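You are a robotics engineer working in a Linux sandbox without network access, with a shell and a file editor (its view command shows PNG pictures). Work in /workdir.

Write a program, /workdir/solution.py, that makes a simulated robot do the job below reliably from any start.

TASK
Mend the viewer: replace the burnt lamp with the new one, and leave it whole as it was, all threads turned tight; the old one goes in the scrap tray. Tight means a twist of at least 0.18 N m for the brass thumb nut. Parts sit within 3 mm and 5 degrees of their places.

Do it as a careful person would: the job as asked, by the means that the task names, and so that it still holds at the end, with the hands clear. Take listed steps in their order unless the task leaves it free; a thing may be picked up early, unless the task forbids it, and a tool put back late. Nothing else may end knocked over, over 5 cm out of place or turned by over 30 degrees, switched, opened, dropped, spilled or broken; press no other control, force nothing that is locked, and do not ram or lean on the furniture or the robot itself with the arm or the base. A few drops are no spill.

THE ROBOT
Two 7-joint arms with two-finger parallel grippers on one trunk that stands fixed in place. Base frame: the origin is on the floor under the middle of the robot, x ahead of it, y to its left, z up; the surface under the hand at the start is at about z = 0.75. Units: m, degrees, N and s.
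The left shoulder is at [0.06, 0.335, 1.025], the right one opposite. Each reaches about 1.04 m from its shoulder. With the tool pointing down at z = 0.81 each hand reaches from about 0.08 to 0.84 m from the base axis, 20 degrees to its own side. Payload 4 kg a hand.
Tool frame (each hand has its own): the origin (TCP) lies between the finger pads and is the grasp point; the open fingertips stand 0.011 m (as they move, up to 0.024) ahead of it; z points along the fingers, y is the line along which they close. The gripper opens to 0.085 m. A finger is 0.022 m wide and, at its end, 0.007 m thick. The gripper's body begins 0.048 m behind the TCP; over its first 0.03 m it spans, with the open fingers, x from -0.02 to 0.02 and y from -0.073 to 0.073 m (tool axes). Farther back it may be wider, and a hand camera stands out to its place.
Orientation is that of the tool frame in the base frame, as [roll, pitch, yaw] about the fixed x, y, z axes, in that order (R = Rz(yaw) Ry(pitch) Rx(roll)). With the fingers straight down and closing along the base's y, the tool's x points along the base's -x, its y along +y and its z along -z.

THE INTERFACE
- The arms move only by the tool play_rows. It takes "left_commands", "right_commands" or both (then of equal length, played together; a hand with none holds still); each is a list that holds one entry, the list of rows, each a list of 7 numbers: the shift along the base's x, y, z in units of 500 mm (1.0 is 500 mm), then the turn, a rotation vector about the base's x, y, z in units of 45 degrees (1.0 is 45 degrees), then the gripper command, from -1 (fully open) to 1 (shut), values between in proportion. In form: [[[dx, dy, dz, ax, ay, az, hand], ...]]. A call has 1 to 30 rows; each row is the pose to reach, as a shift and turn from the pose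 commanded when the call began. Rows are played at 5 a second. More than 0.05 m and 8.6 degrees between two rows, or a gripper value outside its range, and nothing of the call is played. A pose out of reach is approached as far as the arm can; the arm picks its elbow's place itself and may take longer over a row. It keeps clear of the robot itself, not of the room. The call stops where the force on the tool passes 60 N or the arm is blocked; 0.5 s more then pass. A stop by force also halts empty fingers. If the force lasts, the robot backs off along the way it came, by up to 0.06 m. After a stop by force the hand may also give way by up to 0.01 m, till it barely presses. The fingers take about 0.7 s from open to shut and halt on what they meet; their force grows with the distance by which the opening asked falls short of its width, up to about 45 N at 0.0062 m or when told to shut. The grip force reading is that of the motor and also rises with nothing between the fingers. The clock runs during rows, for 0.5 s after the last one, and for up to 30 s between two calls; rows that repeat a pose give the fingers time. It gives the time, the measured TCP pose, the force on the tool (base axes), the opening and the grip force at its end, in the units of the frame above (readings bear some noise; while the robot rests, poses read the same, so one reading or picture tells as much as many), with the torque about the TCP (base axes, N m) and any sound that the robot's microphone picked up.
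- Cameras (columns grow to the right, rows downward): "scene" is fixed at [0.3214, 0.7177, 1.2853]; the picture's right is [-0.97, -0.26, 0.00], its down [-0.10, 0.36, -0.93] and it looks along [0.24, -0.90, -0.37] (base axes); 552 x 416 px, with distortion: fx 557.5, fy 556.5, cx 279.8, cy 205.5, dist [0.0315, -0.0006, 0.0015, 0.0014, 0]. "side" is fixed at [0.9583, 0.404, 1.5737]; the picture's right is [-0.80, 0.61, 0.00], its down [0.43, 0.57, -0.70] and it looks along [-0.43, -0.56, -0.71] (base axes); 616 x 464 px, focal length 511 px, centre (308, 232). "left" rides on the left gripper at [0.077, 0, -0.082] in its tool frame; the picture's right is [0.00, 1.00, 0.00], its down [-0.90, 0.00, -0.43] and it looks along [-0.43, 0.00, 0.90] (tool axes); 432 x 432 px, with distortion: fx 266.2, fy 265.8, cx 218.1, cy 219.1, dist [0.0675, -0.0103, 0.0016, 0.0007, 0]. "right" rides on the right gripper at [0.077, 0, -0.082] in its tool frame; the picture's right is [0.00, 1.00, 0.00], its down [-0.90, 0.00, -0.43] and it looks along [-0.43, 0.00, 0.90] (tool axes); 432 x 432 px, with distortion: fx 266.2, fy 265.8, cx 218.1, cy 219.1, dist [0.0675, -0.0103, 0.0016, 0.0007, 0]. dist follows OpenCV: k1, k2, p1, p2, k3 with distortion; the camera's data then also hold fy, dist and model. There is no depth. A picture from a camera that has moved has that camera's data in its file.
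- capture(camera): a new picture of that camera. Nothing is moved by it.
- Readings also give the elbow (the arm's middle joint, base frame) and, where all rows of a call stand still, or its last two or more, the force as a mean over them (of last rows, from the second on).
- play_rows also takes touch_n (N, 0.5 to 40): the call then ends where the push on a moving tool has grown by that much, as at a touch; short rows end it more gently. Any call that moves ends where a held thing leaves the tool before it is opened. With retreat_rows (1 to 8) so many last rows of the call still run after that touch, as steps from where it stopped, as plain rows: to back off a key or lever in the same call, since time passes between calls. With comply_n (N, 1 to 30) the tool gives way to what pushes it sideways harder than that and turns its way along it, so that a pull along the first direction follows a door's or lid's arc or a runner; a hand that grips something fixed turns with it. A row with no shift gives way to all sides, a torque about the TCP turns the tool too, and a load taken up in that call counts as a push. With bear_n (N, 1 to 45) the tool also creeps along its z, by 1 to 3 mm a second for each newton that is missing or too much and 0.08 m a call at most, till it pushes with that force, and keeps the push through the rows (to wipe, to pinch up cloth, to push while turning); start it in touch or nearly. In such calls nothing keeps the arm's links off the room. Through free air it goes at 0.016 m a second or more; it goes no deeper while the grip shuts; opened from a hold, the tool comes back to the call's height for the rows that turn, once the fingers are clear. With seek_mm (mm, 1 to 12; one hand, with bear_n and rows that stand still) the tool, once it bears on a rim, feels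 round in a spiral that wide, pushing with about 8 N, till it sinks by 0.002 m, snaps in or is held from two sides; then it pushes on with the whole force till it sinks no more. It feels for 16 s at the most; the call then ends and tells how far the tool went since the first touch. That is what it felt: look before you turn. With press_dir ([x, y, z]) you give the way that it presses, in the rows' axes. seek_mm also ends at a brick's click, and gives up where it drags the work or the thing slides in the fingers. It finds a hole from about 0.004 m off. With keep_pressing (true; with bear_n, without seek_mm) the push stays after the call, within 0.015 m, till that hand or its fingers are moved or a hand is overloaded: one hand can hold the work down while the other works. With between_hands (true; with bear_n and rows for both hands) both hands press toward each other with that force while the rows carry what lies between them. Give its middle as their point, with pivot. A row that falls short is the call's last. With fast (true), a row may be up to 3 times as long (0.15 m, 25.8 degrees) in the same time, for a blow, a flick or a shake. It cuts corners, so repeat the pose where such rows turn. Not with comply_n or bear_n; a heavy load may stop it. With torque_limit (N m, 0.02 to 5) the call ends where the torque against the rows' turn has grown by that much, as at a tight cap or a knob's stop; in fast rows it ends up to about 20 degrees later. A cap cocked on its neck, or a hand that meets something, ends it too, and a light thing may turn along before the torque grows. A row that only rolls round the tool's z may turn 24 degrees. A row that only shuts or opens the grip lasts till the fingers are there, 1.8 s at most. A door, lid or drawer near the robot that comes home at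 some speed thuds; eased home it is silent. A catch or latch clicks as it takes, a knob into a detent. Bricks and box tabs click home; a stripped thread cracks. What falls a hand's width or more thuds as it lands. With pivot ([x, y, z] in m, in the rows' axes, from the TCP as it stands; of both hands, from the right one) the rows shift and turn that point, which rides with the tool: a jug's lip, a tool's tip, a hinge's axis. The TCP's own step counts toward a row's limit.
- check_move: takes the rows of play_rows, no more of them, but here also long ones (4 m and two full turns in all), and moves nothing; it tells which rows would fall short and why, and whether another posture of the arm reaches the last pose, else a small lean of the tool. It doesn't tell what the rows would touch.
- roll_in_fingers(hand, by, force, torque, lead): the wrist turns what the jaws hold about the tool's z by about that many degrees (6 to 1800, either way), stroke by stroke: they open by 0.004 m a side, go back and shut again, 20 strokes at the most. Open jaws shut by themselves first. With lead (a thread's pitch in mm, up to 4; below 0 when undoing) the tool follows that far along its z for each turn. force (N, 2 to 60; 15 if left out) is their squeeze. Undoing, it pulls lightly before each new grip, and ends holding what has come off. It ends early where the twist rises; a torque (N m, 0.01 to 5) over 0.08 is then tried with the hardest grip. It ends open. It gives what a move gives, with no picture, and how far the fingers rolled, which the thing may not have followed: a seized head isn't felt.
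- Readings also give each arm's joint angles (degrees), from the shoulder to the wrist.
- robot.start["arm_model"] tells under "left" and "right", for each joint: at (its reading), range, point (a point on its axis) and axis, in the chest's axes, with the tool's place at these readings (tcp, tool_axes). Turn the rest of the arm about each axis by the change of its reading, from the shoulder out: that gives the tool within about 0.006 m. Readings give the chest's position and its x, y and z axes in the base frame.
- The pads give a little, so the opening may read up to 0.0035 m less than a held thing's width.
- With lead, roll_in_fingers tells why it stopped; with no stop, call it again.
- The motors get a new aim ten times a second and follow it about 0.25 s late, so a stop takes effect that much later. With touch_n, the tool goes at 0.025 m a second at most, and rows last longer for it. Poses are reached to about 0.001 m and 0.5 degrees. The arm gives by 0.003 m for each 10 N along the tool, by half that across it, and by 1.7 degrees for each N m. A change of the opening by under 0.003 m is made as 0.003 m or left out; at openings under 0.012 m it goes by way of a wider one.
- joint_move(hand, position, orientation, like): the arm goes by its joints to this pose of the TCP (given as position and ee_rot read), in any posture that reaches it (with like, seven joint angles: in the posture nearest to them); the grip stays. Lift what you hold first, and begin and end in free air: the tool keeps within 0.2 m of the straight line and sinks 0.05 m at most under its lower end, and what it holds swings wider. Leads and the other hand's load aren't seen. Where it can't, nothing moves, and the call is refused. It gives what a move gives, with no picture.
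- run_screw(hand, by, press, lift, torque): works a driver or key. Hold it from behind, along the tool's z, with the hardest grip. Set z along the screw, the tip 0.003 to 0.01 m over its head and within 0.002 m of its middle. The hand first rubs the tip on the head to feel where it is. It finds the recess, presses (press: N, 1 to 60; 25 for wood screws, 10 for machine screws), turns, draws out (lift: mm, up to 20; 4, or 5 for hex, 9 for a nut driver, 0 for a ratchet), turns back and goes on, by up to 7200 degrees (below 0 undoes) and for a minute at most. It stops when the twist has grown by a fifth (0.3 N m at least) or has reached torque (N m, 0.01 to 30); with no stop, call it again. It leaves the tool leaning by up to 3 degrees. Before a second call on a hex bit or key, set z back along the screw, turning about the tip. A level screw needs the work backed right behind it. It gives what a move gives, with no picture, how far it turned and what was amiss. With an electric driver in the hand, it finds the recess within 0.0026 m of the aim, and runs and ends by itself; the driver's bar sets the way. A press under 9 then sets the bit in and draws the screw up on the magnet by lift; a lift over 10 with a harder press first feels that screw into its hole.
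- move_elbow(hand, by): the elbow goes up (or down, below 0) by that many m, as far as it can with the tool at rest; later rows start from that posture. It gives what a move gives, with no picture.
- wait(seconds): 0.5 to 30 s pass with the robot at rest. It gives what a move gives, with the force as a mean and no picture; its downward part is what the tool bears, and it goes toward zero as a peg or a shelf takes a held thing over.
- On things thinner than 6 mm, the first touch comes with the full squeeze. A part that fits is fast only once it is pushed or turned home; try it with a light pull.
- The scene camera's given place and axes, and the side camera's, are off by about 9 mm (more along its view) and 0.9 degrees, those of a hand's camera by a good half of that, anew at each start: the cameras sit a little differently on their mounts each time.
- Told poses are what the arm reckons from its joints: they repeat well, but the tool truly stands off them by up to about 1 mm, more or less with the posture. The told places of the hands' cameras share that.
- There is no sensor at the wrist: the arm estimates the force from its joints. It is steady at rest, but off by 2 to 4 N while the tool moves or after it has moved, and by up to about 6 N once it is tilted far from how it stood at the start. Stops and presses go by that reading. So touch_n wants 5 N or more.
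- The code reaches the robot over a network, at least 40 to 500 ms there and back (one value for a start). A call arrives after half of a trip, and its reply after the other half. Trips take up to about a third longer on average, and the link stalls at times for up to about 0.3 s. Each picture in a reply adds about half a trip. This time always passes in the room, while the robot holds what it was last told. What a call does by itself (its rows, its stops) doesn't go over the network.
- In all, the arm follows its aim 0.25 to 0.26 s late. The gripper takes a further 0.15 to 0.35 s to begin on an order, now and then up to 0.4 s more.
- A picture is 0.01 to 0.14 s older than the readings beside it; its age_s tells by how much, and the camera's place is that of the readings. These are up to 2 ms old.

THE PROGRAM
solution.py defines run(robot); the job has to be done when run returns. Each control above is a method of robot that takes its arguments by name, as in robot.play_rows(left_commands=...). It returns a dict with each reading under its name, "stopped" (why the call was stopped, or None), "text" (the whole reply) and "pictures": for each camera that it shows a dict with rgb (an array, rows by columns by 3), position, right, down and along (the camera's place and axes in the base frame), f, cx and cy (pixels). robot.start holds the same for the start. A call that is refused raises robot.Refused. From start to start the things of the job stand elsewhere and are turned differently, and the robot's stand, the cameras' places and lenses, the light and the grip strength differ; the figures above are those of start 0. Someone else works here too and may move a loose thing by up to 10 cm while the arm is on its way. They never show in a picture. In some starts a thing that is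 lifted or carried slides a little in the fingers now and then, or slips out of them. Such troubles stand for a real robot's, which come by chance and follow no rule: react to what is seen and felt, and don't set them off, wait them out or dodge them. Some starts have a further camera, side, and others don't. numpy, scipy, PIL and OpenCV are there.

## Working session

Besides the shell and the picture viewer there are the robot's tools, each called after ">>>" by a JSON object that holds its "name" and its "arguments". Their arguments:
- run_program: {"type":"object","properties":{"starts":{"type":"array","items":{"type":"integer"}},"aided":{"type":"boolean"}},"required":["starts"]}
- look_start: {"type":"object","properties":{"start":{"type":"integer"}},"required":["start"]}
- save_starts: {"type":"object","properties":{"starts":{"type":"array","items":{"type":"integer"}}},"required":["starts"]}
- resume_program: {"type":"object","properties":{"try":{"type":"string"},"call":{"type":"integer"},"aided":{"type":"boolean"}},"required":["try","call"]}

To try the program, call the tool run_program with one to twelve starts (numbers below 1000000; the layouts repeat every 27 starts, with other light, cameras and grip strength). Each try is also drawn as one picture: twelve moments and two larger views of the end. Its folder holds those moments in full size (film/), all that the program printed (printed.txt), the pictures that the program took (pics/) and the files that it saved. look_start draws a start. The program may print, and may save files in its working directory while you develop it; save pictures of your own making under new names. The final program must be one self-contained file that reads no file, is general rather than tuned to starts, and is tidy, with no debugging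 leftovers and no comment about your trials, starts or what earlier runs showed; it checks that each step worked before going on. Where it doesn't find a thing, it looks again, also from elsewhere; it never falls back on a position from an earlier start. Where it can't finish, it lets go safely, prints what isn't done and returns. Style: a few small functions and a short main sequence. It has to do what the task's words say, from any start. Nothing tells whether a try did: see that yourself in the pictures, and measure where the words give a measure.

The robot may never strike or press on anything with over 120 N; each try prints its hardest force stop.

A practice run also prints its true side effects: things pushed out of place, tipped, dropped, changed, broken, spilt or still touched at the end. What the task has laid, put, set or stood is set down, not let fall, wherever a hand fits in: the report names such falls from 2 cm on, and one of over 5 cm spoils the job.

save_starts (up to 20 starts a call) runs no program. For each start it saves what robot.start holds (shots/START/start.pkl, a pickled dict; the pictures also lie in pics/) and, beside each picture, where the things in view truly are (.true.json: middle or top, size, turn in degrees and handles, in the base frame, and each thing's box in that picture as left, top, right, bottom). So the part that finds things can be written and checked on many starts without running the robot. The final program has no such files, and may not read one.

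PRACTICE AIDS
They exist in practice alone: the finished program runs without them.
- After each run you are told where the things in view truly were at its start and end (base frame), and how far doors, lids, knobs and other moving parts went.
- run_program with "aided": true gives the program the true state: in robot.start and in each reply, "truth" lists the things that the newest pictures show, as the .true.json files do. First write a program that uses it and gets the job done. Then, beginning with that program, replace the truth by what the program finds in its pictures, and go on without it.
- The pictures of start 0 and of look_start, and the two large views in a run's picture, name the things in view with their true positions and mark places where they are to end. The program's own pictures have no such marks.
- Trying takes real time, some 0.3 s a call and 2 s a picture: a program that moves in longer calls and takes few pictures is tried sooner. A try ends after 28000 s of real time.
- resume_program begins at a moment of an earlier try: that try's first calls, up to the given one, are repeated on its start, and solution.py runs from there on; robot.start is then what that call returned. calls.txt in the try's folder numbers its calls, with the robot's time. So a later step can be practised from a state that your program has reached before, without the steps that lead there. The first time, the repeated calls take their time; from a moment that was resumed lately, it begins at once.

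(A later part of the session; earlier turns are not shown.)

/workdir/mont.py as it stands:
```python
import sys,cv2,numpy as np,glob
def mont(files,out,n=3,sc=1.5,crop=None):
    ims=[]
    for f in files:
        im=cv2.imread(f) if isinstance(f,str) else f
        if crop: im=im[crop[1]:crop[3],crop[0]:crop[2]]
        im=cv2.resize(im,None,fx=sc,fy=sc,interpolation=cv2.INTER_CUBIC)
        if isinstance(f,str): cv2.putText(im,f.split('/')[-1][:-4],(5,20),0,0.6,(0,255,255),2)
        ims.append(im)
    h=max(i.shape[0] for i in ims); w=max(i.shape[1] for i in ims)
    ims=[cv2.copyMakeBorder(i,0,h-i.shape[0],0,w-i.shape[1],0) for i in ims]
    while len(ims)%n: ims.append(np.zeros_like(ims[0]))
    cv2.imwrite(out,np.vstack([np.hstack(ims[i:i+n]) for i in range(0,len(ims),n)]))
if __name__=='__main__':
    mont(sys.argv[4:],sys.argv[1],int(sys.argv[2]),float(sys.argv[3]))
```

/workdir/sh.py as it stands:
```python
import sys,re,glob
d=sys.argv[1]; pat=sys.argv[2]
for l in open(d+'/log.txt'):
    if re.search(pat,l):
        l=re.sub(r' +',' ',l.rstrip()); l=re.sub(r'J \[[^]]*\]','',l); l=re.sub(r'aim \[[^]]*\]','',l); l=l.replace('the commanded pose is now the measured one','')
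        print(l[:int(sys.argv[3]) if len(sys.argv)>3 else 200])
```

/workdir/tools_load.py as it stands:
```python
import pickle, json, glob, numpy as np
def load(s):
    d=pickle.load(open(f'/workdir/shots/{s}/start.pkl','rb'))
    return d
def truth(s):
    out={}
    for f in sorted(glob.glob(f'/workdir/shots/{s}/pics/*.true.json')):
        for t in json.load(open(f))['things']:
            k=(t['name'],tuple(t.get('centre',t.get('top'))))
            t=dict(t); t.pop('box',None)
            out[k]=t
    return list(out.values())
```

```bash
cd /workdir && for s in 18 16 12; do echo == $s; grep -E '^(open|shut|undo|do|   truth)' runs/009_start$s/log.txt | python3 -c "
import sys,re
out=[]
for l in sys.stdin:
    if 'truth' in l: out.append('N'+re.findall(r' y(-?\d+)',l)[-1]); continue
    m=re.match(r'(\w+) yaw (\S+) rerr (\S+) err \[(.*?)\] F \[(.*?)\] T \[(.*?)\](.*)',l)
    out.append('%s%.0f:r%s,T%s%s'%(m[1][0],float(m[2]),m[3][:-1],m[6].split()[2],'!'+m[7] if 'crack' in m[7] or 'sound' in m[7] else ''))
print(' '.join(out))"; done; for s in 7 17; do grep -E '^roll|truth' runs/009_start$s/log.txt | cut -c1-420; done; grep -m1 '^do' runs/009_start18/log.txt
```

```text
== 18
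o209:r-0.0,T0.14 s209:r0.0,T0.11 N-63 u210:r-0.1,T0.2 u211:r0.0,T0.1 u212:r0.0,T0.17 u215:r-0.2,T0.23 u218:r-0.1,T0.1 u221:r-0.0,T0.2 u224:r-0.1,T0.18 u227:r-0.0,T-0.06 N26 d289:r0.0,T0.18 d279:r0.3,T0.29 d269:r0.2,T0.15 d259:r0.2,T0.17 d249:r0.2,T0.17 d239:r0.1,T0.26 d229:r0.2,T0.18 d219:r0.3,T0.24 d209:r0.1,T0.23 d199:r0.0,T0.21 N-74 d189:r0.2,T0.24 d179:r-0.0,T0.19 N-94 d169:r0.1,T0.18 d159:r0.3,T0.2 N-113 d149:r0.1,T0.24 d139:r0.1,T0.28 N-124 d129:r0.3,T0.29 d119:r0.3,T0.26 N-135 d109:r0.3,T0.32 d99:r0.2,T0.35 N-153 d89:r0.3,T0.27 d79:r-0.1,T0.17 N-156 d69:r0.2,T0.07 d59:r0.3,T0.3 N-157 d49:r0.2,T0.27 d39:r0.0,T0.11 N-157 d29:r0.3,T0.4 d19:r0.1,T0.2 N-158 u20:r0.0,T0.07 u21:r-0.0,T0.08 u22:r-0.1,T0.06 u23:r-0.2,T0.21 u28:r-0.0,T0.22 u33:r0.1,T0.18 u38:r0.0,T0.17 u43:r-0.3,T0.14 u48:r-0.3,T-0.1 u53:r-0.4,T0.01 u58:r-0.1,T0.17 u63:r-0.2,T0.09 N-136
== 16
o205:r-0.1,T0.21 s205:r-0.1,T0.22 N-50 u206:r-0.1,T0.15 u207:r-0.2,T0.18 u208:r-0.2,T0.14 u211:r-0.2,T0.11 u214:r-0.2,T0.13 u217:r-0.2,T0.11 u220:r-0.2,T0.09 u223:r-0.2,T0.15 N40 d285:r0.1,T0.04 d275:r0.1,T0.03 d265:r0.1,T0.09 d255:r-0.2,T0.14 d245:r-0.0,T0.19 d235:r0.1,T0.04 d225:r-0.0,T0.15 d215:r-0.1,T0.14 d205:r0.2,T0.15 d195:r0.2,T0.09 N-59 d185:r-0.2,T0.07 d175:r-0.0,T0.11 N-80 d165:r0.1,T0.22 d155:r-0.0,T0.17 N-99 d145:r0.2,T0.14 d135:r-0.0,T0.2 N-119 d125:r0.3,T0.18 d115:r0.4,T0.31 N-137 d105:r0.1,T0.15 d95:r0.1,T0.01 N-141 d85:r-0.2,T0.17 d75:r0.3,T0.23 N-142 d65:r-0.1,T0.18 d55:r-0.0,T0.06 N-142 d45:r0.2,T0.08 d35:r0.1,T0.16 N-142 d25:r-0.3,T0.08 d15:r0.3,T0.32 N-143 u16:r-0.1,T0.3 u17:r-0.0,T0.18 u18:r0.1,T0.19 u19:r-0.2,T0.19 u24:r-0.4,T-0.01 u29:r-0.3,T-0.1 u34:r-0.2,T-0.01 u39:r-0.3,T0.02 u44:r-0.2,T-0.03 u49:r-0.3,T0.03 u54:r-0.4,T0.03 u59:r-0.2,T-0.06 N-109
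== 12
o202:r-0.0,T-0.15 s202:r-0.1,T-0.12 N-88 u202:r-0.2,T-0.1 u204:r-0.2,T-0.1 u204:r-0.3,T-0.12 u208:r-0.1,T-0.04 u210:r-0.1,T0.03 u214:r-0.1,T-0.14 u216:r-0.1,T-0.06 u220:r-0.1,T-0.1 N4 d282:r0.2,T0.03 d272:r0.3,T-0.1 d262:r0.2,T-0.04 d252:r0.3,T-0.09 d242:r0.1,T-0.06 d232:r-0.0,T-0.01 d222:r-0.1,T-0.03 d212:r0.1,T-0.01 d202:r0.1,T-0.1 d192:r0.1,T0.01 N-95 d182:r-0.0,T-0.11 d172:r-0.0,T0.05 N-115 d162:r0.1,T0.02 d152:r0.2,T0.09 N-134 d142:r-0.0,T0.04 d132:r0.0,T0.15 N-153 d122:r0.3,T0.22 d112:r0.1,T0.24 N-171 d102:r0.3,T0.14 d92:r0.3,T0.05 N-178 d82:r-0.0,T-0.22 d72:r0.4,T0.1 N-179 d62:r0.0,T0.06 d52:r-0.2,T-0.1 N-179 d42:r0.1,T0.13 d32:r0.0,T0.03 N-180 d22:r-0.1,T-0.09 d12:r0.3,T-0.02 N180 u12:r-0.0,T-0.31 u14:r-0.0,T-0.01 u14:r-0.0,T-0.18 u16:r-0.0,T-0.11 u20:r-0.2,T0.01 u26:r-0.2,T-0.12 u30:r-0.4,T-0.16 u36:r-0.2,T-0.06 u40:r-0.2,T-0.11 u46:r-0.1,T-0.13 u50:r-0.2,T-0.07 u56:r-0.3,T-0.15 N-142
   truth nut[0.541, 0.136, 0.889] y-81 t0; nut[0.564, -0.002, 0.889] y-81 t0;
   truth nut[0.541, 0.136, 0.889] y-81 t0; nut[0.564, -0.002, 0.89] y10 t0;
roll 0.2 68.7 the twist at the wrist rose to the torque asked for fingers rolled: 108.0 | strokes: 3 | stopped: the twist at the wrist rose to the torque asked for ['stopped', 'text', 't', 'chest position', 'chest axes', 'fingers rolled', 'strokes', 'truth', 'pictures']
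   truth base[0.552, 0.067, 0.821] y-81 t0; nut[0.541, 0.136, 0.889] y-81 t0; nut[0.564, -0.002, 0.889] y-123 t0;
roll 0.3 85.1 the twist at the wrist rose to the torque asked for fingers rolled: 27.0 | strokes: 2 | stopped: the twist at the wrist rose to the torque asked for ['stopped', 'text', 't', 'chest position', 'chest axes', 'fingers rolled', 'strokes', 'truth', 'pictures']
   truth base[0.552, 0.067, 0.821] y-81 t0; nut[0.541, 0.136, 0.889] y-81 t0; nut[0.564, -0.002, 0.889] y-153 t0;
roll 0.5 122.2 the twist at the wrist rose to the torque asked for fingers rolled: 147.0 | strokes: 5 | stopped: the twist at the wrist rose to the torque asked for ['stopped', 'text', 't', 'chest position', 'chest axes', 'fingers rolled', 'strokes', 'truth', 'pictures']
   truth base[0.553, 0.067, 0.821] y-81 t0; nut[0.541, 0.136, 0.889] y-81 t0; nut[0.564, -0.002, 0.889] y-180 t0;
roll 0.8 144.1 None fingers rolled: 200.0 | strokes: 3 ['stopped', 'text', 't', 'chest position', 'chest axes', 'fingers rolled', 'strokes', 'truth', 'pictures']
   truth base[0.553, 0.067, 0.821] y-81 t0; nut[0.541, 0.136, 0.889] y-81 t0; nut[0.564, -0.002, 0.889] y179 t0;
roll 1.2 165.8 None fingers rolled: 200.0 | strokes: 3 ['stopped', 'text', 't', 'chest position', 'chest axes', 'fingers rolled', 'strokes', 'truth', 'pictures']
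   truth base[0.553, 0.067, 0.821] y-81 t0; nut[0.541, 0.136, 0.889] y-81 t0; nut[0.564, -0.002, 0.889] y178 t0;
   truth nut[0.427, 0.092, 0.889] y-44 t0; nut[0.528, -0.005, 0.889] y-44 t0;
   truth nut[0.427, 0.092, 0.889] y-44 t0; nut[0.528, -0.005, 0.89] y46 t0;
roll 0.2 64.1 the twist at the wrist rose to the torque asked for fingers rolled: 125.0 | strokes: 3 | stopped: the twist at the wrist rose to the torque asked for ['stopped', 'text', 't', 'chest position', 'chest axes', 'fingers rolled', 'strokes', 'truth', 'pictures']
   truth base[0.478, 0.044, 0.821] y-44 t0; nut[0.427, 0.092, 0.889] y-44 t0; nut[0.528, -0.005, 0.889] y-108 t0;
roll 0.3 77.2 the twist at the wrist rose to the torque asked for fingers rolled: 1.0 | strokes: 2 | stopped: the twist at the wrist rose to the torque asked for ['stopped', 'text', 't', 'chest position', 'chest axes', 'fingers rolled', 'strokes', 'truth', 'pictures']
   truth base[0.478, 0.044, 0.821] y-44 t0; nut[0.427, 0.092, 0.889] y-44 t0; nut[0.528, -0.005, 0.889] y-122 t0;
roll 0.5 90.8 the twist at the wrist rose to the torque asked for fingers rolled: 17.0 | strokes: 2 | stopped: the twist at the wrist rose to the torque asked for ['stopped', 'text', 't', 'chest position', 'chest axes', 'fingers rolled', 'strokes', 'truth', 'pictures']
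   truth base[0.478, 0.044, 0.821] y-44 t0; nut[0.427, 0.092, 0.889] y-44 t0; nut[0.528, -0.005, 0.889] y-144 t0;
roll 0.8 113.9 None fingers rolled: 200.0 | strokes: 2 ['stopped', 'text', 't', 'chest position', 'chest axes', 'fingers rolled', 'strokes', 'truth', 'pictures']
   truth base[0.478, 0.044, 0.821] y-44 t0; nut[0.427, 0.092, 0.889] y-44 t0; nut[0.528, -0.005, 0.889] y-148 t0;
roll 1.2 142.2 it turns too hard, or the strokes slip, at about 0.93 N m fingers rolled: 40.0 | strokes: 3 | stopped: it turns too hard, or the strokes slip, at about 0.93 N m ['stopped', 'text', 't', 'chest position', 'chest axes', 'fingers rolled', 'strokes', 'truth', 'pictures']
   truth base[0.478, 0.044, 0.821] y-44 t0; nut[0.427, 0.092, 0.889] y-44 t0; nut[0.528, -0.005, 0.889] y-149 t0;
do yaw 288.6 rerr 0.02 err [0.  0.6 1.2] F [-4.   2.1  1.2] T [ 0.08 -0.1   0.18] 
```

```bash
cd /workdir && for s in 13 1; do echo == $s; grep plan runs/009_start$s/log.txt; python3 sh.py runs/009_start$s '^[lr] |truth|Error' 200 | grep -v -E 'break|back|step' | sed -E 's/rerr \[[^]]*\]//' | cut -c1-190 | head -48; done
```

```text
== 13
plan (0, 0.0015, 1) 25 74.83157917874053 218.83157917874053
r t 1.9 (1.9)  y-40 l-0 err [-0.2 -0.4 -0.2]  F [-0.1 0.4 -1.5] T [ 0.03 -0.09 0.07] gap 0.0852 0 
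l t 6.5 (6.5)  y147 l25 err [-0.2 -1.1 0.4]  F [-1.3 -0.2 -2.4] T [-0.13 -0.48 0.1 ] gap 0.0400 0 
l t 9.1 (2.6)  y147 l25 err [ 0.4 -0.3 0. ]  F [-2.1 0.8 -0.6] T [-0.16 -0.32 0. ] gap 0.0400 0 
 truth nut[0.598, 0.054, 0.889] y-58 t0; nut[0.672, -0.065, 0.889] y-58 t0;
l t 10.9 (1.8)  y147 l25 err [0.2 0.4 0.9]  F [-1.3 0.4 -1.3] T [-0.07 -0.25 0.14] gap 0.0400 0 
l t 13.4 (2.5)  y75 l25 err [-1.9 -4.1 2.1]  F [-1. -3.2 1. ] T [0.17 0.16 0.22] gap 0.0400 0 
l grip t 15.0 (1.6)  y75 l25 err [-0.4 -1.1 0.9]  F [-0.5 -3.4 1. ] T [0.24 0.11 0.1 ] gap 0.0292 29 
 truth nut[0.598, 0.054, 0.889] y-58 t0; nut[0.672, -0.065, 0.889] y-59 t0;
 truth nut[0.598, 0.054, 0.889] y-58 t0; nut[0.672, -0.065, 0.889] y-43 t0;
l turn t 27.9 (4.6)  y219 l25 err [0.7 1.1 1.3]  F [-0.8 0.6 2. ] T [-0.15 -0.3 -0.03] gap 0.0288 29 
l turn t 35.2 (2.5)  y219 l25 err [2.2 7.2 2.7]  F [-1.7 2. 1.1] T [-0.02 0.22 -0.09] gap 0.0000 19  stopped in row 3 (left hand): the held thing left the tool;  stopped in row
== 1
plan (0.001, 0.0015, 0) 10 80.36519157058501 236.365191570585
r t 2.2 (2.2)  y-40 l0 err [-0.3 0.7 0.1]  F [-0.4 -0.6 0. ] T [ 0.19 -0.01 0.07] gap 0.0851 0 
l t 6.9 (6.9)  y158 l10 err [ 0.3 -0.4 0.3]  F [-0.4 0.2 -0.4] T [-0.24 0.02 0.33] gap 0.0399 0 
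l t 9.4 (2.5)  y158 l10 err [0.3 0.1 0.4]  F [ 0.1 0.8 -0.5] T [-0.14 0.06 -0.13] gap 0.0399 0 
 truth nut[0.742, 0.213, 0.889] y-102 t0; nut[0.713, 0.076, 0.889] y-102 t0;
l t 11.1 (1.7)  y158 l10 err [0.2 0. 0.7]  F [ 1. -1.1 0.5] T [0.04 0.05 0.03] gap 0.0396 0 
l t 13.8 (2.7)  y80 l10 err [ 0.1 -0.4 0.4]  F [-0.8 1.3 -1.6] T [-0.26 0.04 -0.04] gap 0.0399 0 
l grip t 15.1 (1.3)  y80 l10 err [ 0.3 -0.3 0.3]  F [-0.4 0.2 -1.5] T [-0.15 0.02 -0.02] gap 0.0300 30 
 truth nut[0.742, 0.213, 0.889] y-102 t0; nut[0.713, 0.076, 0.889] y-102 t0;
 truth nut[0.742, 0.213, 0.889] y-102 t0; nut[0.713, 0.076, 0.889] y-86 t0;
l turn t 27.5 (4.6)  y236 l10 err [ 0.1 -1. 0.2]  F [ 2.1 -3.5 -0.7] T [ 0.06 -0.19 0.08] gap 0.0300 31 
l turn t 38.1 (5.1)  y236 l10 err [-0.5 -1.6 0.1]  F [-1.8 -2.9 0.1] T [-0.15 -0.06 -0.05] gap 0.0300 31 
l turn t 48.5 (5.3)  y236 l10 err [ 0.1 -1.2 0.3]  F [ 1.5 -1.8 0.6] T [-0.21 -0.02 0.14] gap 0.0290 31 
l turn t 58.9 (5.3)  y236 l10 err [-0.1 -1.3 0.1]  F [-1.6 -2.5 0.5] T [-0.15 -0.21 -0.12] gap 0.0290 31 
l turn t 69.4 (5.3)  y236 l10 err [ 0.1 -0.7 0.4]  F [ 2.9 0. -0.3] T [-0.54 0.06 0.01] gap 0.0297 31 
l turn t 79.6 (5.1)  y236 l10 err [-0. -1.3 0.4]  F [-0.3 -3.1 0.6] T [-0.12 0.08 0.16] gap 0.0300 31 
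l turn t 90.2 (5.5)  y236 l10 err [ 0.1 -0.8 -0.2]  F [ 3.4 -1.5 -0.1] T [-0.15 0.04 0.1 ] gap 0.0300 31 
l turn t 100.4 (5.1)  y236 l10 err [-0.1 -1.1 -0.3]  F [-0.6 -2.5 1. ] T [-0.12 0. 0.11] gap 0.0290 31 
l turn t 110.7 (5.1)  y236 l10 err [-0.2 -1.3 0.4]  F [-2.1 -2. 2.1] T [-0.15 -0.07 0.06] gap 0.0290 31 
l turn t 121.0 (5.1)  y236 l10 err [-0.1 -1.2 0.1]  F [-1.9 -1.8 -0.1] T [-0.04 -0.03 -0.01] gap 0.0297 30 
l turn t 131.3 (5.1)  y236 l10 err [-0.2 -1.4 -0.2]  F [-0.8 -0.8 0. ] T [-0.4 0.01 -0.09] gap 0.0300 31 
l turn t 141.8 (5.4)  y236 l10 err [ 0.1 -1. -0.5]  F [ 2.7 -1.4 -1.3] T [-0.11 -0.13 0.02] gap 0.0297 31 
l pull 1872 t 142.7 (0.9)  y236 l10 err [ 0.1 -1. -4.5]  F [ 3.5 -1.7 -6.1] T [-0.16 -0.23 0.05] gap 0.0297 30 
 truth nut[0.742, 0.213, 0.889] y-102 t0; nut[0.713, 0.076, 0.896] y-28 t0;
l t 143.9 (1.2)  y236 l10 err [ 0.1 -1. -0.5]  F [ 3.4 -1.6 -1.2] T [-0.12 -0.11 0.03] gap 0.0297 30 
l turn t 154.8 (5.4)  y236 l10 err [ 0.1 -0.9 0.5]  F [ 3. -1. 3.7] T [-0.33 0.09 -0.11] gap 0.0290 31 
l pull 2028 t 155.7 (0.9)  y236 l10 err [ 0.1 -0.9 -3.5]  F [ 3.5 -1.2 -0.7] T [-0.35 -0.01 -0.1 ] gap 0.0290 31 
 truth nut[0.742, 0.213, 0.889] y-102 t0; nut[0.713, 0.076, 0.896] y129 t0;
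l t 156.9 (1.2)  y236 l10 err [ 0.1 -0.9 0.5]  F [ 3.4 -1.2 2.8] T [-0.32 0.1 -0.09] gap 0.0290 31 
l turn t 168.2 (5.3)  y236 l10 err [-0.2 -0.6 -0.2]  F [ 1. -1.8 0.6] T [-0.47 0.06 -0.07] gap 0.0290 30 
l pull 2184 t 169.3 (1.1)  y236 l10 err [-0.1 0.8 -1. ]  F [0. 0. 1.1] T [-0.25 -0.05 -0.04] gap 0.0290 31 
 truth nut[0.742, 0.213, 0.889] y-102 t0; nut[0.713, 0.078, 0.9] y-76 t0;
l t 170.5 (1.2)  y236 l10 err [ 0.2 0.1 -0.8]  F [-1.4 0.3 -0.2] T [-0.22 -0.16 -0.07] gap 0.0290 31 
 truth nut[0.742, 0.213, 0.889] y-102 t0; nut[0.713, 0.077, 0.907] y-76 t0;
l t 171.8 (1.3)  y236 l10 err [-0.1 0.8 -0.5]  F [-1.3 0.3 0.6] T [-0.27 -0.2 -0.04] gap 0.0290 30 
l down t 172.7 (0.9)  y236 l10 err [ 0.2 -0.4 -0.7]  F [-1.3 0.5 0.1] T [-0.35 -0.25 -0.06] gap 0.0290 30 
l down t 173.6 (0.9)  y236 l10 err [-0.2 -0.2 -1.7]  F [-1.6 0.6 -1.9] T [-0.37 -0.13 0.08] gap 0.0290 31 
l down t 174.6 (1.0)  y236 l10 err [-0.2 -0.2 -0.7]  F [-1. 0.3 -2.5] T [-0.38 -0.08 0.08] gap 0.0290 30 
l down t 175.5 (0.9)  y236 l10 err [-0.2 -0.2 0.3]  F [-0.2 0.3 -0.3] T [-0.33 -0.05 0.09] gap 0.0290 31 
l down t 176.4 (0.9)  y236 l10 err [-0.2 -0.2 1.8]  F [0.3 0.4 3.3] T [-0.31 -0.01 0.12] gap 0.0290 30 
 truth nut[0.742, 0.213, 0.889] y-102 t0; nut[0.714, 0.076, 0.897] y-78 t0;
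l tight t 182.2 (5.8)  y80 l10 err [-0.8 -1.1 2.1]  F [ 0.1 -2. 3. ] T [-0.12 -0.12 0.25] gap 0.0287 30 
 truth nut[0.742, 0.213, 0.889] y-102 t0; nut[0.714, 0.076, 0.896] y126 t0;
l pull t 183.5 (1.3)  y80 l10 err [-0.8 -1.1 -1.9]  F [ 0.9 -2.5 -1.5] T [-0.17 -0.18 0.26] gap 0.0287 31 
l t 184.4 (0.9)  y80 l10 err [-0.8 -1.1 2.1]  F [ 0.8 -2.5 2.8] T [-0.11 -0.07 0.21] gap 0.0287 31 
l tight t 192.9 (2.5)  y80 l10 err [-1.3 -3.6 0.4]  F [0.4 0.3 0.5] T [-0.24 0.09 0.3 ] gap 0.0290 31  stopped in row 5 (left hand): the torque grew by the amount asked;  stopped
 truth nut[0.742, 0.213, 0.889] y-102 t0; nut[0.714, 0.076, 0.896] y98 t0;
l grip t 194.7 (1.8)  y208 l10 err [ 0.1 0. -0.1]  F [-0.1 1. 0. ] T [-0.14 0.06 0.31] gap 0.0403 0 
l grip t 197.3 (1.7)  y208 l10 err [ 0.7 -0.3 0.3]  F [ 1. -1.1 -0.5] T [-0.14 -0.01 0.29] gap 0.0290 31 
```

```bash
cd /workdir && cat > reach.py <<'E'
from tools_load import *
import numpy as np
for s in range(27):
    T=truth(s); g=lambda n:[np.array(t['centre']) for t in T if t['name'].endswith(n) and 'centre' in t]
    b=g('base')[0]; yaw=[t['yaw'] for t in T if t['name'].endswith('base')][0]; u=np.array([np.cos(np.radians(yaw)),np.sin(np.radians(yaw)),0])
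    tr=[t for t in T if 'tray' in t['name']][0]; tr=np.array(tr.get('centre',tr.get('top')))
    def d(p,z): return '%3.0f/%3.0f'%tuple(1e3*np.linalg.norm([p[0]-0.06,p[1]-sg*0.335,z+0.3095-1.025]) for sg in (1,-1))
    print('%2d'%s,np.round(b[:2],2),'%4d'%yaw,'nuts',d(b+0.07*u,0.915),d(b-0.07*u,0.915),'mid@.99',d(b,0.99),'lamp',np.round(g('lamp')[0][:2],2),d(g('lamp')[0],0.78),'tray',np.round(tr[:2],2),d(tr,0.80))
E
python3 reach.py
```

```text
 0 [ 0.48 -0.01]  -60 nuts 643/564 520/582 mid@.99 610/599 lamp [ 0.59 -0.22] 769/550 tray [ 0.73 -0.01] 757/751
 1 [0.73 0.14] -102 nuts 730/798 721/898 mid@.99 747/867 lamp [0.49 0.11] 491/619 tray [ 0.66 -0.14] 767/638
 2 [0.64 0.11]  -43 nuts 717/775 594/753 mid@.99 681/784 lamp [ 0.67 -0.11] 757/655 tray [ 0.57 -0.22] 755/531
 3 [0.56 0.02] -165 nuts 580/586 670/711 mid@.99 650/675 lamp [0.64 0.18] 607/779 tray [ 0.52 -0.22] 722/483
 4 [ 0.66 -0.02] -171 nuts 679/646 782/774 mid@.99 753/734 lamp [0.76 0.16] 724/861 tray [ 0.57 -0.26] 792/522
 5 [ 0.67 -0.02] -109 nuts 753/669 727/765 mid@.99 761/739 lamp [ 0.55 -0.01] 603/588 tray [ 0.52 -0.16] 680/504
 6 [0.58 0.15]  -81 nuts 624/705 562/780 mid@.99 619/764 lamp [0.43 0.11] 434/580 tray [ 0.6  -0.12] 711/590
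 7 [0.55 0.07]  -81 nuts 638/635 557/702 mid@.99 624/692 lamp [0.74 0.07] 734/795 tray [ 0.52 -0.22] 722/483
 8 [0.7  0.09] -123 nuts 707/736 736/860 mid@.99 743/820 lamp [0.48 0.13] 473/626 tray [ 0.5  -0.01] 564/555
 9 [0.63 0.13]  -45 nuts 697/769 577/755 mid@.99 663/782 lamp [0.57 0.3 ] 519/816 tray [ 0.6  -0.13] 719/581
10 [0.52 0.07] -100 nuts 596/599 553/702 mid@.99 601/676 lamp [ 0.56 -0.09] 658/564 tray [ 0.52 -0.26] 761/473
11 [ 0.52 -0.05]  -80 nuts 686/559 585/607 mid@.99 661/610 lamp [0.59 0.12] 573/703 tray [ 0.69 -0.11] 778/677
12 [0.49 0.06]  -88 nuts 585/576 512/663 mid@.99 577/645 lamp [0.72 0.16] 687/829 tray [ 0.7  -0.03] 745/714
13 [ 0.64 -0.01]  -58 nuts 758/698 639/693 mid@.99 723/717 lamp [0.64 0.17] 607/770 tray [ 0.57 -0.32] 831/517
14 [0.68 0.04] -119 nuts 717/699 726/816 mid@.99 743/780 lamp [0.41 0.18] 388/623 tray [ 0.57 -0.22] 755/531
15 [0.64 0.2 ]  -58 nuts 674/802 581/827 mid@.99 653/833 lamp [ 0.68 -0.11] 768/665 tray [ 0.56 -0.01] 613/606
16 [0.49 0.06]  -50 nuts 608/616 484/623 mid@.99 577/644 lamp [0.7  0.06] 700/754 tray [ 0.69 -0.12] 777/670
17 [0.48 0.04]  -44 nuts 612/607 483/598 mid@.99 579/627 lamp [0.72 0.11] 697/794 tray [ 0.71 -0.  ] 741/737
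18 [0.56 0.07]  -63 nuts 655/664 547/692 mid@.99 628/701 lamp [0.71 0.03] 723/750 tray [ 0.67 -0.22] 826/627
19 [ 0.56 -0.06]  -56 nuts 735/614 607/602 mid@.99 696/633 lamp [0.6  0.16] 566/733 tray [ 0.74 -0.03] 777/753
20 [0.64 0.07] -152 nuts 629/664 709/798 mid@.99 693/755 lamp [0.62 0.24] 577/806 tray [ 0.57 -0.22] 755/531
21 [0.7  0.12]  -91 nuts 727/767 685/847 mid@.99 728/827 lamp [0.51 0.06] 530/606 tray [ 0.57 -0.22] 755/531
22 [0.59 0.06]  -99 nuts 651/643 609/739 mid@.99 654/715 lamp [0.73 0.23] 684/880 tray [ 0.66 -0.16] 780/629
23 [ 0.54 -0.01]  -88 nuts 669/578 587/648 mid@.99 653/639 lamp [0.51 0.12] 503/643 tray [ 0.57 -0.26] 792/522
24 [0.69 0.14]  -64 nuts 739/807 648/832 mid@.99 717/838 lamp [0.54 0.03] 573/606 tray [ 0.57 -0.1 ] 674/565
25 [0.62 0.1 ]  -97 nuts 661/696 627/791 mid@.99 668/765 lamp [0.46 0.03] 506/542 tray [ 0.58 -0.09] 677/582
26 [ 0.6  -0.06]  -90 nuts 739/609 659/670 mid@.99 722/664 lamp [0.42 0.04] 465/525 tray [ 0.52 -0.26] 761/473
```

```bash
cd /workdir && ls runs/007_start10/pics/*.png | wc -l; ls runs/007_start10/pics/*.png | tr '\n' ' ' | sed 's#runs/007_start10/pics/##g'; python3 sh.py runs/009_start4 '^[lr] |truth|Error|plan' 200 | grep -v -E 'break|step|truth' | sed -E 's/rerr \[[^]]*\]//; s/T \[[^]]*\]//' | cut -c1-120 | sed -n '3,12p;36,60p'
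```

```text
33
104_scene.png 107_left.png 110_left.png 112_left.png 118_left.png 121_left.png 125_left.png 128_left.png 131_left.png 136_left.png 139_left.png 144_left.png 147_left.png 149_left.png 154_left.png 157_left.png 162_left.png 165_left.png 167_left.png 172_left.png 176_left.png 180_left.png 183_left.png 185_left.png 191_left.png 194_left.png 198_left.png 201_left.png 203_left.png 205_left.png 208_left.png 209_scene.png 210_side.png r t 7.2 (7.2)  y-154 l20 err [-0.3 0.3 0.5]  F [-0.7 0.2 0.5]  gap 0.0403 0 
r t 10.8 (3.6)  y-154 l20 err [-0. -0.5 0.9]  F [-0.3 -1.4 -0.9]  gap 0.0403 0 
r t 13.5 (2.7)  y-154 l20 err [-0.1 0.7 -0.6]  F [-1.1 -1.5 1.8]  gap 0.0403 0 
r t 16.7 (3.2)  y-214 l20 err [ 0.2 -0.4 -0.2]  F [-1.3 -0.6 -0.6]  gap 0.0403 0 
r grip t 18.4 (1.7)  y-214 l20 err [ 0.1 -0.2 -0.2]  F [-1. -0.8 -0.4]  gap 0.0292 34 
r turn t 32.5 (4.3)  y-94 l20 err [-0.6 1.1 0.2]  F [-3.3 4.8 -0.8]  gap 0.0292 34 
r back t 36.9 (4.4)  y-214 l20 err [ 0.5 0.2 -0.4]  F [-1.9 -2. -0.5]  gap 0.0403 0 
r turn t 41.4 (4.5)  y-94 l20 err [-0.4 0.7 0.6]  F [-2.3 3.1 1.1]  gap 0.0292 34 
r back t 46.0 (4.6)  y-214 l20 err [ 0.3 0.8 -0.3]  F [-2.2 -1.9 0.6]  gap 0.0403 0 
r turn t 50.5 (4.5)  y-94 l20 err [-0.6 1.1 1.3]  F [-2. 2.6 1.6]  gap 0.0288 34 
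r turn t 159.8 (4.9)  y-94 l20 err [-0.3 0.2 0.2]  F [-1. -0.7 -0.6]  gap 0.0292 34 
r back t 164.1 (4.3)  y-214 l20 err [0.2 0.6 0.5]  F [-1.3 -1.4 -0.3]  gap 0.0403 0 
r turn t 168.5 (4.4)  y-94 l20 err [-0.5 0.7 0.1]  F [-3.5 1.4 1.2]  gap 0.0292 34 
r pull 1920 t 169.6 (1.1)  y-94 l20 err [-0.5 0.7 -3.9]  F [-4. 1.2 -2.4]  gap 0.0292 34 
r t 171.2 (1.6)  y-94 l20 err [-0.5 0.7 0.1]  F [-3.7 1.5 1.2]  gap 0.0292 34 
r back t 175.7 (4.5)  y-214 l20 err [-0.1 0.7 -0.3]  F [-2.8 -2.7 -0.9]  gap 0.0403 0 
r turn t 180.1 (4.4)  y-94 l20 err [-0.2 0.5 -0.3]  F [-4.6 1.3 0.4]  gap 0.0292 33 
r pull 2040 t 181.2 (1.1)  y-94 l20 err [-0.3 0.5 -4.3]  F [-3.6 1.4 -6.8]  gap 0.0292 34 
r t 182.8 (1.6)  y-94 l20 err [-0.3 0.5 -0.3]  F [-4.9 -0.8 0.4]  gap 0.0292 33 
r back t 187.4 (4.6)  y-214 l20 err [-0.2 0.8 0.2]  F [-2.9 -1.6 -0.3]  gap 0.0403 0 
r turn t 192.1 (4.7)  y-94 l20 err [-0.5 0.5 0.5]  F [-1.9 0.1 1.2]  gap 0.0292 34 
r pull 2160 t 193.2 (1.1)  y-94 l20 err [-0.5 0.5 -3.5]  F [-1.5 0.6 -5. ]  gap 0.0292 34 
r t 194.8 (1.6)  y-94 l20 err [-0.5 0.5 0.5]  F [-3.1 -0.8 -0.7]  gap 0.0292 34 
r back t 199.2 (4.4)  y-214 l20 err [-0. 0.8 -0.2]  F [-0.4 -3.1 0.8]  gap 0.0403 0 
r turn t 203.7 (4.5)  y-94 l20 err [ 0. 0.2 -0.4]  F [-0.4 -0.6 -0.7]  gap 0.0292 34 
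r pull 2280 t 204.8 (1.1)  y-94 l20 err [-0.2 -0. -0.4]  F [-0.4 -0.7 -0.2]  gap 0.0292 33 
r t 206.4 (1.6)  y-94 l20 err [ 0. -0. -0.3]  F [-1.8 0. -0.6]  gap 0.0292 34 
r t 207.9 (1.5)  y-94 l20 err [-0.3 -0.1 -0.3]  F [-0.4 0.2 -0.7]  gap 0.0292 34 
r down t 209.0 (1.1)  y-94 l20 err [-0.1 0.3 -0.5]  F [ 0.3 0.7 -0.4]  gap 0.0292 34 
r down t 210.1 (1.1)  y-94 l20 err [ 0.2 0.3 -0.3]  F [-1. -2.2 0.5]  gap 0.0292 34 
r down t 211.1 (1.0)  y-94 l20 err [-0.5 0.2 -0.7]  F [-1.1 -0.5 1.5]  gap 0.0292 34 
r down t 212.2 (1.1)  y-94 l20 err [-0.5 0.2 0.3]  F [-1.6 -0.5 1.6]  gap 0.0292 34 
r down t 213.2 (1.0)  y-94 l20 err [-0.5 0.2 1.8]  F [-0.3 0. 4.8]  gap 0.0292 34 
r tight t 217.3 (4.1)  y-214 l20 err [-1.2 -2.3 1.6]  F [-1.9 -2.2 1.4]  gap 0.0292 34  stopped in row 12 (right hand): 
r pull t 218.9 (1.6)  y-177 l20 err [ 0.1 0. -3.9]  F [-0.5 -2. -6.1]  gap 0.0292 34 
```

```bash
cd /workdir/runs/007_start10/pics && python3 ../../../mont.py ../../../v/a.jpg 4 0.95 104_scene.png 107_left.png 110_left.png 112_left.png 121_left.png 128_left.png 131_left.png 147_left.png 165_left.png 167_left.png 172_left.png 183_left.png 185_left.png 194_left.png 203_left.png 208_left.png
```

```text
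(no output)
```

View /workdir/v/a.jpg

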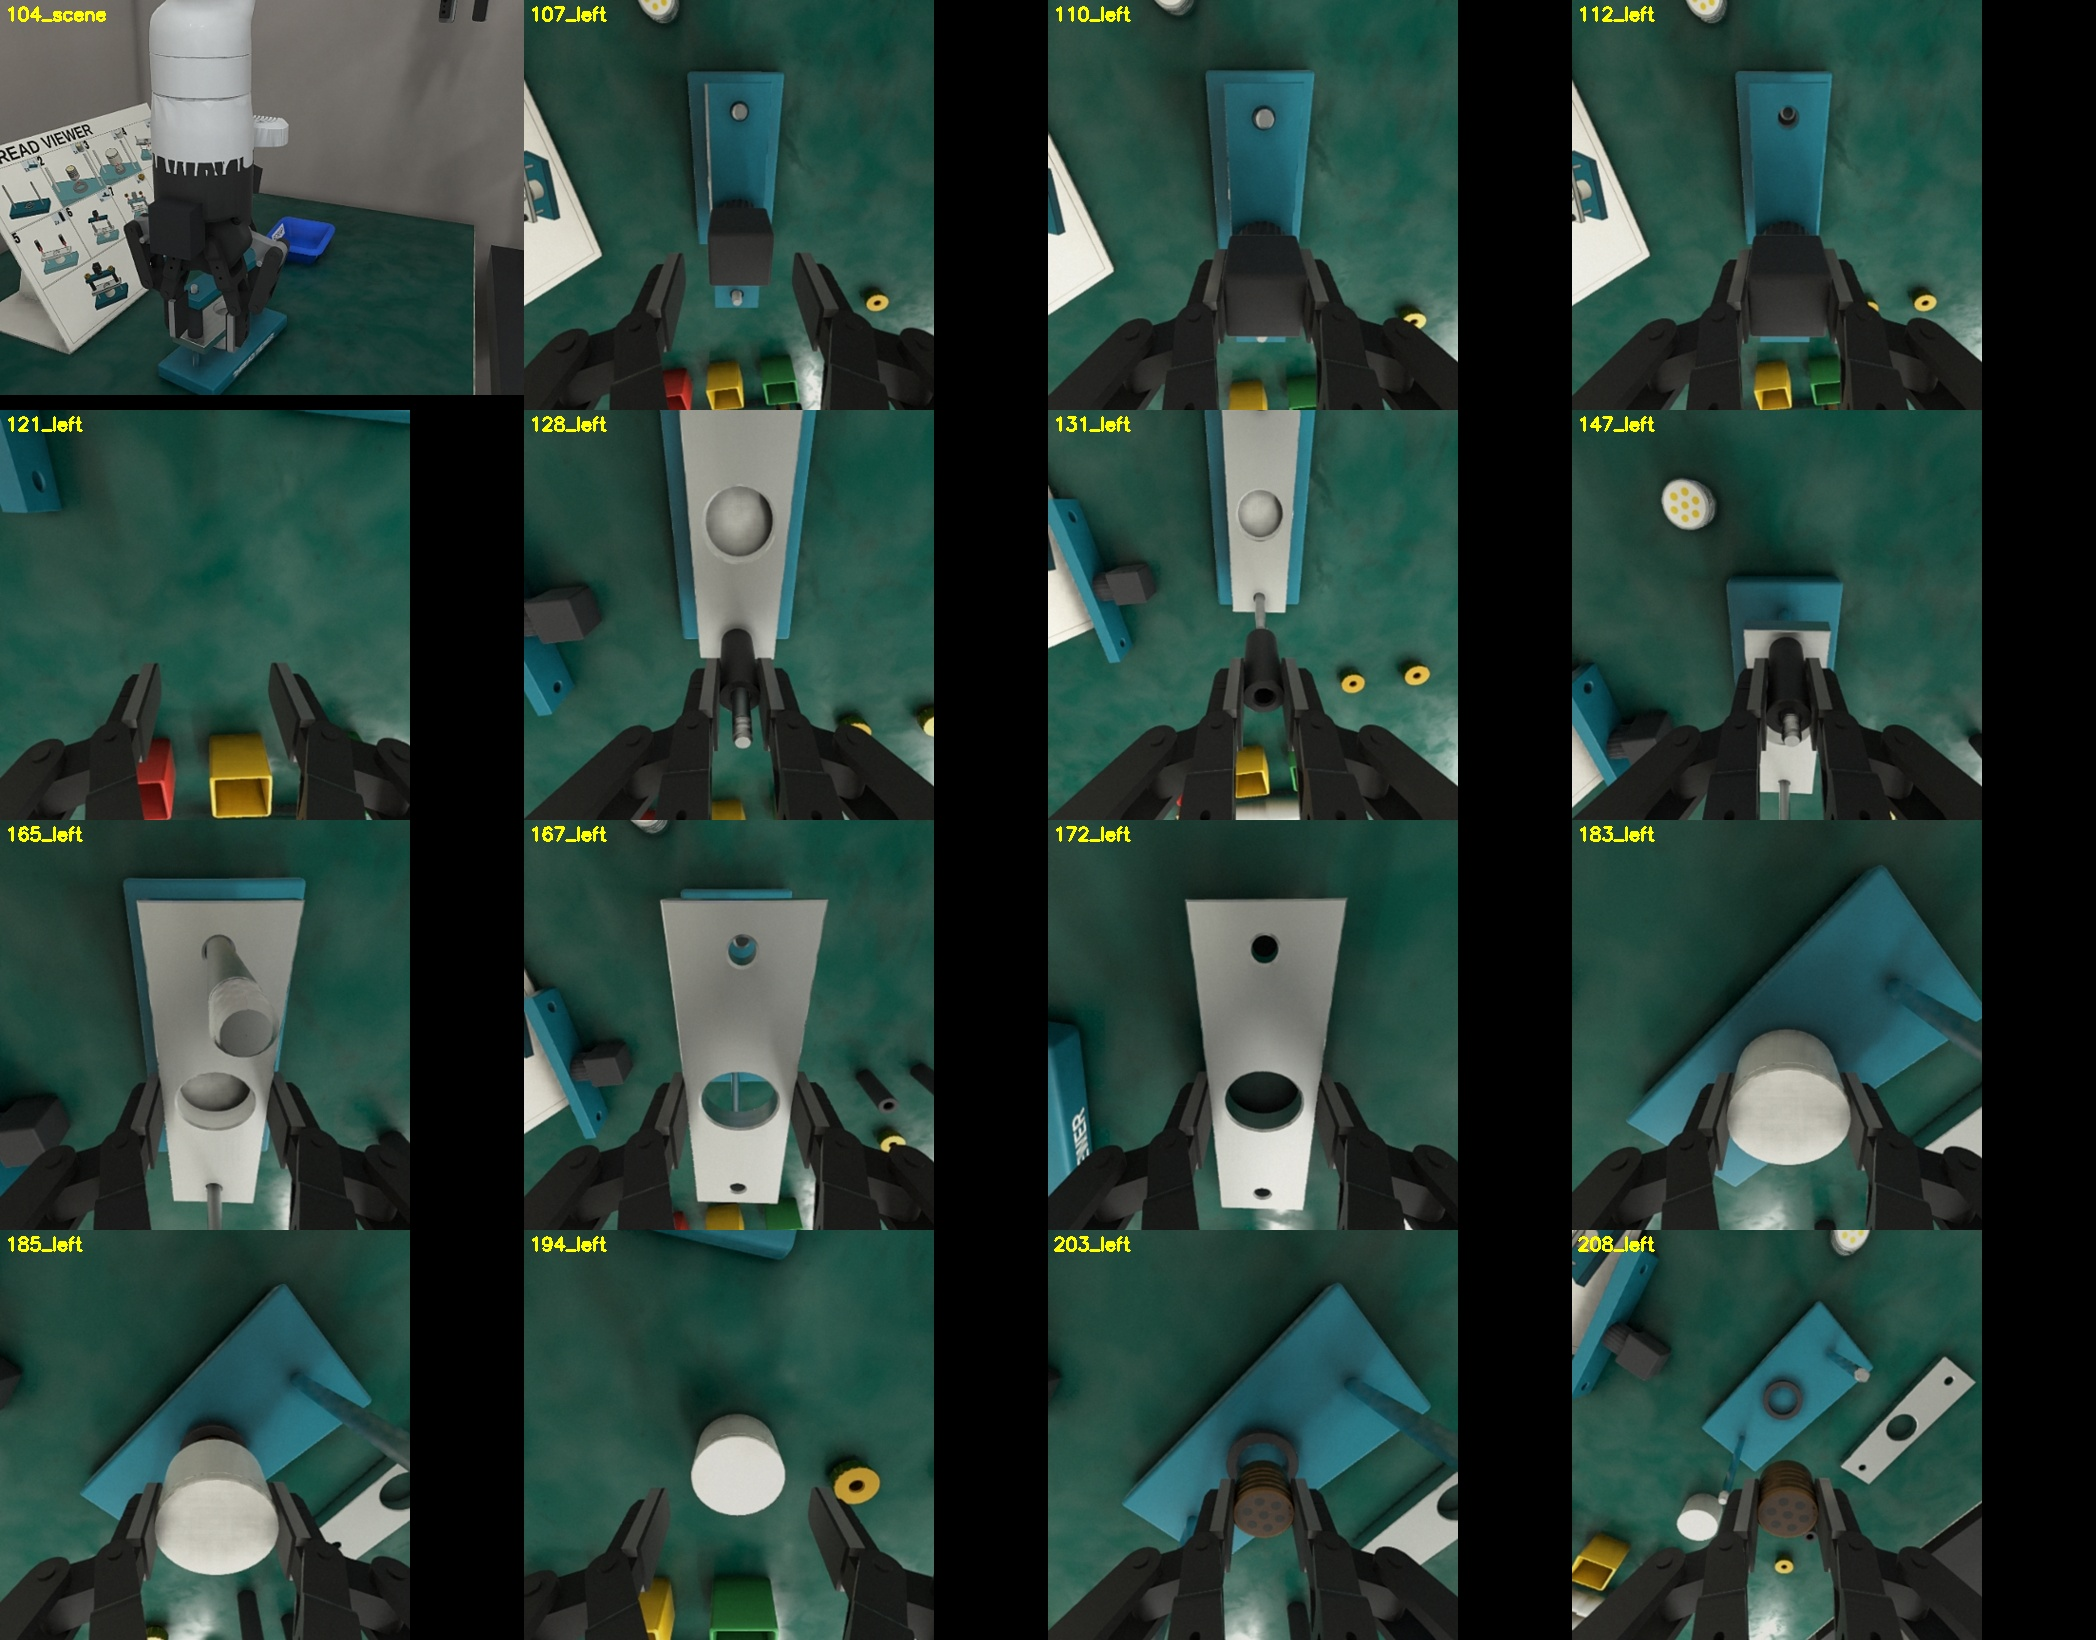

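```bash
cd /workdir && grep -v -E 'break|truth' runs/009_start13/log.txt | sed -E 's/ +/ /g' | cut -c1-330 | sed -n '5,14p'; echo; grep -E ' (turn|back) ' runs/008_start18/log.txt | sed -E 's/ +/ /g; s/aim.*J/J/' | head -6; grep -E ' (turn|back) ' runs/009_start4/log.txt | sed -E 's/ +/ /g; s/aim.*J/J/' | head -3; python3 -c "
from tools_load import *
d=load(0); m=d['arm_model']['left']
print(m if not isinstance(m,dict) else {k:(v if k!='joints' else [(j['range'],j['point']) for j in v]) for k,v in m.items()})
print(truth(0)[0]); print([ (t['name'],t.get('size')) for t in truth(0)])"
```

```text
l t 6.5 (6.5) aim [0.4374 0.1424 1.05 ] y147 l25 err [-0.2 -1.1 0.4] rerr [-0. -0.2 0. ] F [-1.3 -0.2 -2.4] T [-0.13 -0.48 0.1 ] gap 0.0400 0 J [11, 0, -12, 111, -5, 43, 13] 
l t 9.1 (2.6) aim [ 0.6678 -0.0622 0.9559] y147 l25 err [ 0.4 -0.3 0. ] rerr [ 0.1 0. -0.1] F [-2.1 0.8 -0.6] T [-0.16 -0.32 0. ] gap 0.0400 0 J [28, 44, -8, 62, 8, 48, -4] 
l t 10.9 (1.8) aim [ 0.6678 -0.0622 0.91 ] y147 l25 err [0.2 0.4 0.9] rerr [ 0. -0.1 0. ] F [-1.3 0.4 -1.3] T [-0.07 -0.25 0.14] gap 0.0400 0 J [28, 46, -8, 67, 8, 41, -5] 
l t 13.4 (2.5) aim [ 0.6733 -0.0601 0.91 ] y75 l25 err [-1.9 -4.1 2.1] rerr [-0.2 -0. -0.4] F [-1. -3.2 1. ] T [0.17 0.16 0.22] gap 0.0400 0 J [16, 69, -37, 23, 10, 85, 75] 
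l grip t 15.0 (1.6) aim [ 0.6733 -0.0601 0.91 ] y75 l25 err [-0.4 -1.1 0.9] rerr [-0.2 0.3 -0. ] F [-0.5 -3.4 1. ] T [0.24 0.11 0.1 ] gap 0.0292 29 J [16, 69, -37, 23, 10, 85, 75] 
l turn t 27.9 (4.6) aim [ 0.668 -0.0682 0.9105] y219 l25 err [0.7 1.1 1.3] rerr [-0. -0.1 0.1] F [-0.8 0.6 2. ] T [-0.15 -0.3 -0.03] gap 0.0288 29 J [47, 65, 22, 26, 3, 84, -78] 
l back t 32.7 (4.8) aim [ 0.6733 -0.0601 0.9105] y75 l25 err [-3.4 -3.7 3.7] rerr [-0.5 0.3 -0.4] F [-6.2 -0.8 1.7] T [-0.22 0.08 0.15] gap 0.0408 2 J [16, 69, -36, 23, 9, 85, 76] 
l turn t 35.2 (2.5) aim [ 0.668 -0.0682 0.911 ] y219 l25 err [2.2 7.2 2.7] rerr [ -0.2 -0.2 -130.7] F [-1.7 2. 1.1] T [-0.02 0.22 -0.09] gap 0.0000 19 J [12, 61, -34, 40, 8, 70, 62] stopped in row 3 (left hand): the held thing left the tool; the commanded pose is now the measured one stopped in row 3 (left hand): the held thing 
Traceback (most recent call last):
 File "solution.py", line 77, in run

l turn t 26.7 (5.6) J [54, 59, 64, 57, -51, 87, -131] 
l back t 32.7 (6.0) J [9, 61, -63, 54, 51, 86, 132] 
l turn t 38.8 (6.1) J [54, 58, 62, 57, -49, 86, -131] 
l back t 44.8 (6.0) J [8, 64, -70, 54, 57, 89, 130] 
l turn t 50.9 (6.1) J [53, 58, 62, 57, -49, 87, -132] 
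l back t 57.0 (6.1) J [9, 63, -68, 54, 56, 89, 131] 
r turn t 32.5 (4.3) J [10, 69, -44, 22, 23, 83, 59] 
r back t 36.9 (4.4) J [32, 65, -4, 24, 22, 82, -69] 
r turn t 41.4 (4.5) J [10, 69, -44, 22, 23, 83, 60] 
{'at': [-0.17, 18.51, -37.34, 80.57, 11.16, 84.64, 143.2], 'range': [[-175.0, 175.0], [-126.0, 126.0], [-175.0, 175.0], [2.0, 145.0], [-175.0, 175.0], [-117.0, 117.0], [-175.0, 175.0]], 'point': [[0.06, 0.33, -0.1284], [0.06, 0.3354, 0.0], [0.1268, 0.342, 0.1995], [0.1899, 0.3371, 0.4002], [0.3525, 0.2078, 0.3819], [0.4369, 0.1445, 0.372], [0.4367, 0.1444, 0.2045]], 'axis': [[0.0, 0.0, -1.0], [-0.003, 1.0, 0.0], [0.3175, 0.001, 0.9483], [0.5728, 0.7968, -0.1926], [0.7975, -0.5959, -0.0937], [0.5986, 0.8011, 0.0001], [-0.0001, 0.0002, -1.0]], 'slides': [False, False, False, False, False, False, False], 'tcp': [0.4367, 0.1444, 0.0625], 'tool_axes': [[-1.0, -0.0005, 0.0001], [-0.0005, 1.0, 0.0002], [-0.0001, 0.0002, -1.0]]}
{'name': 'viewer base', 'centre': [0.482, -0.01, 0.821], 'size': [0.19, 0.09, 0.141], 'yaw': -60.0, 'tilt': 0, 'foot_top_z': [0.75, 0.891]}
[('viewer base', [0.19, 0.09, 0.141]), ('lamp', [0.03, 0.03, 0.026]), ('white diffuser', [0.054, 0.054, 0.036]), ('stage plate', [0.17, 0.05, 0.012]), ('camera bridge', [0.17, 0.036, 0.062]), ('black spacer sleeve', [0.02, 0.02, 0.05]), ('black spacer sleeve', [0.02, 0.02, 0.05]), ('brass thumb nut', [0.03, 0.03, 0.015]), ('brass thumb nut', [0.03, 0.03, 0.015]), ('scrap tray', [0.084, 0.064])]
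```

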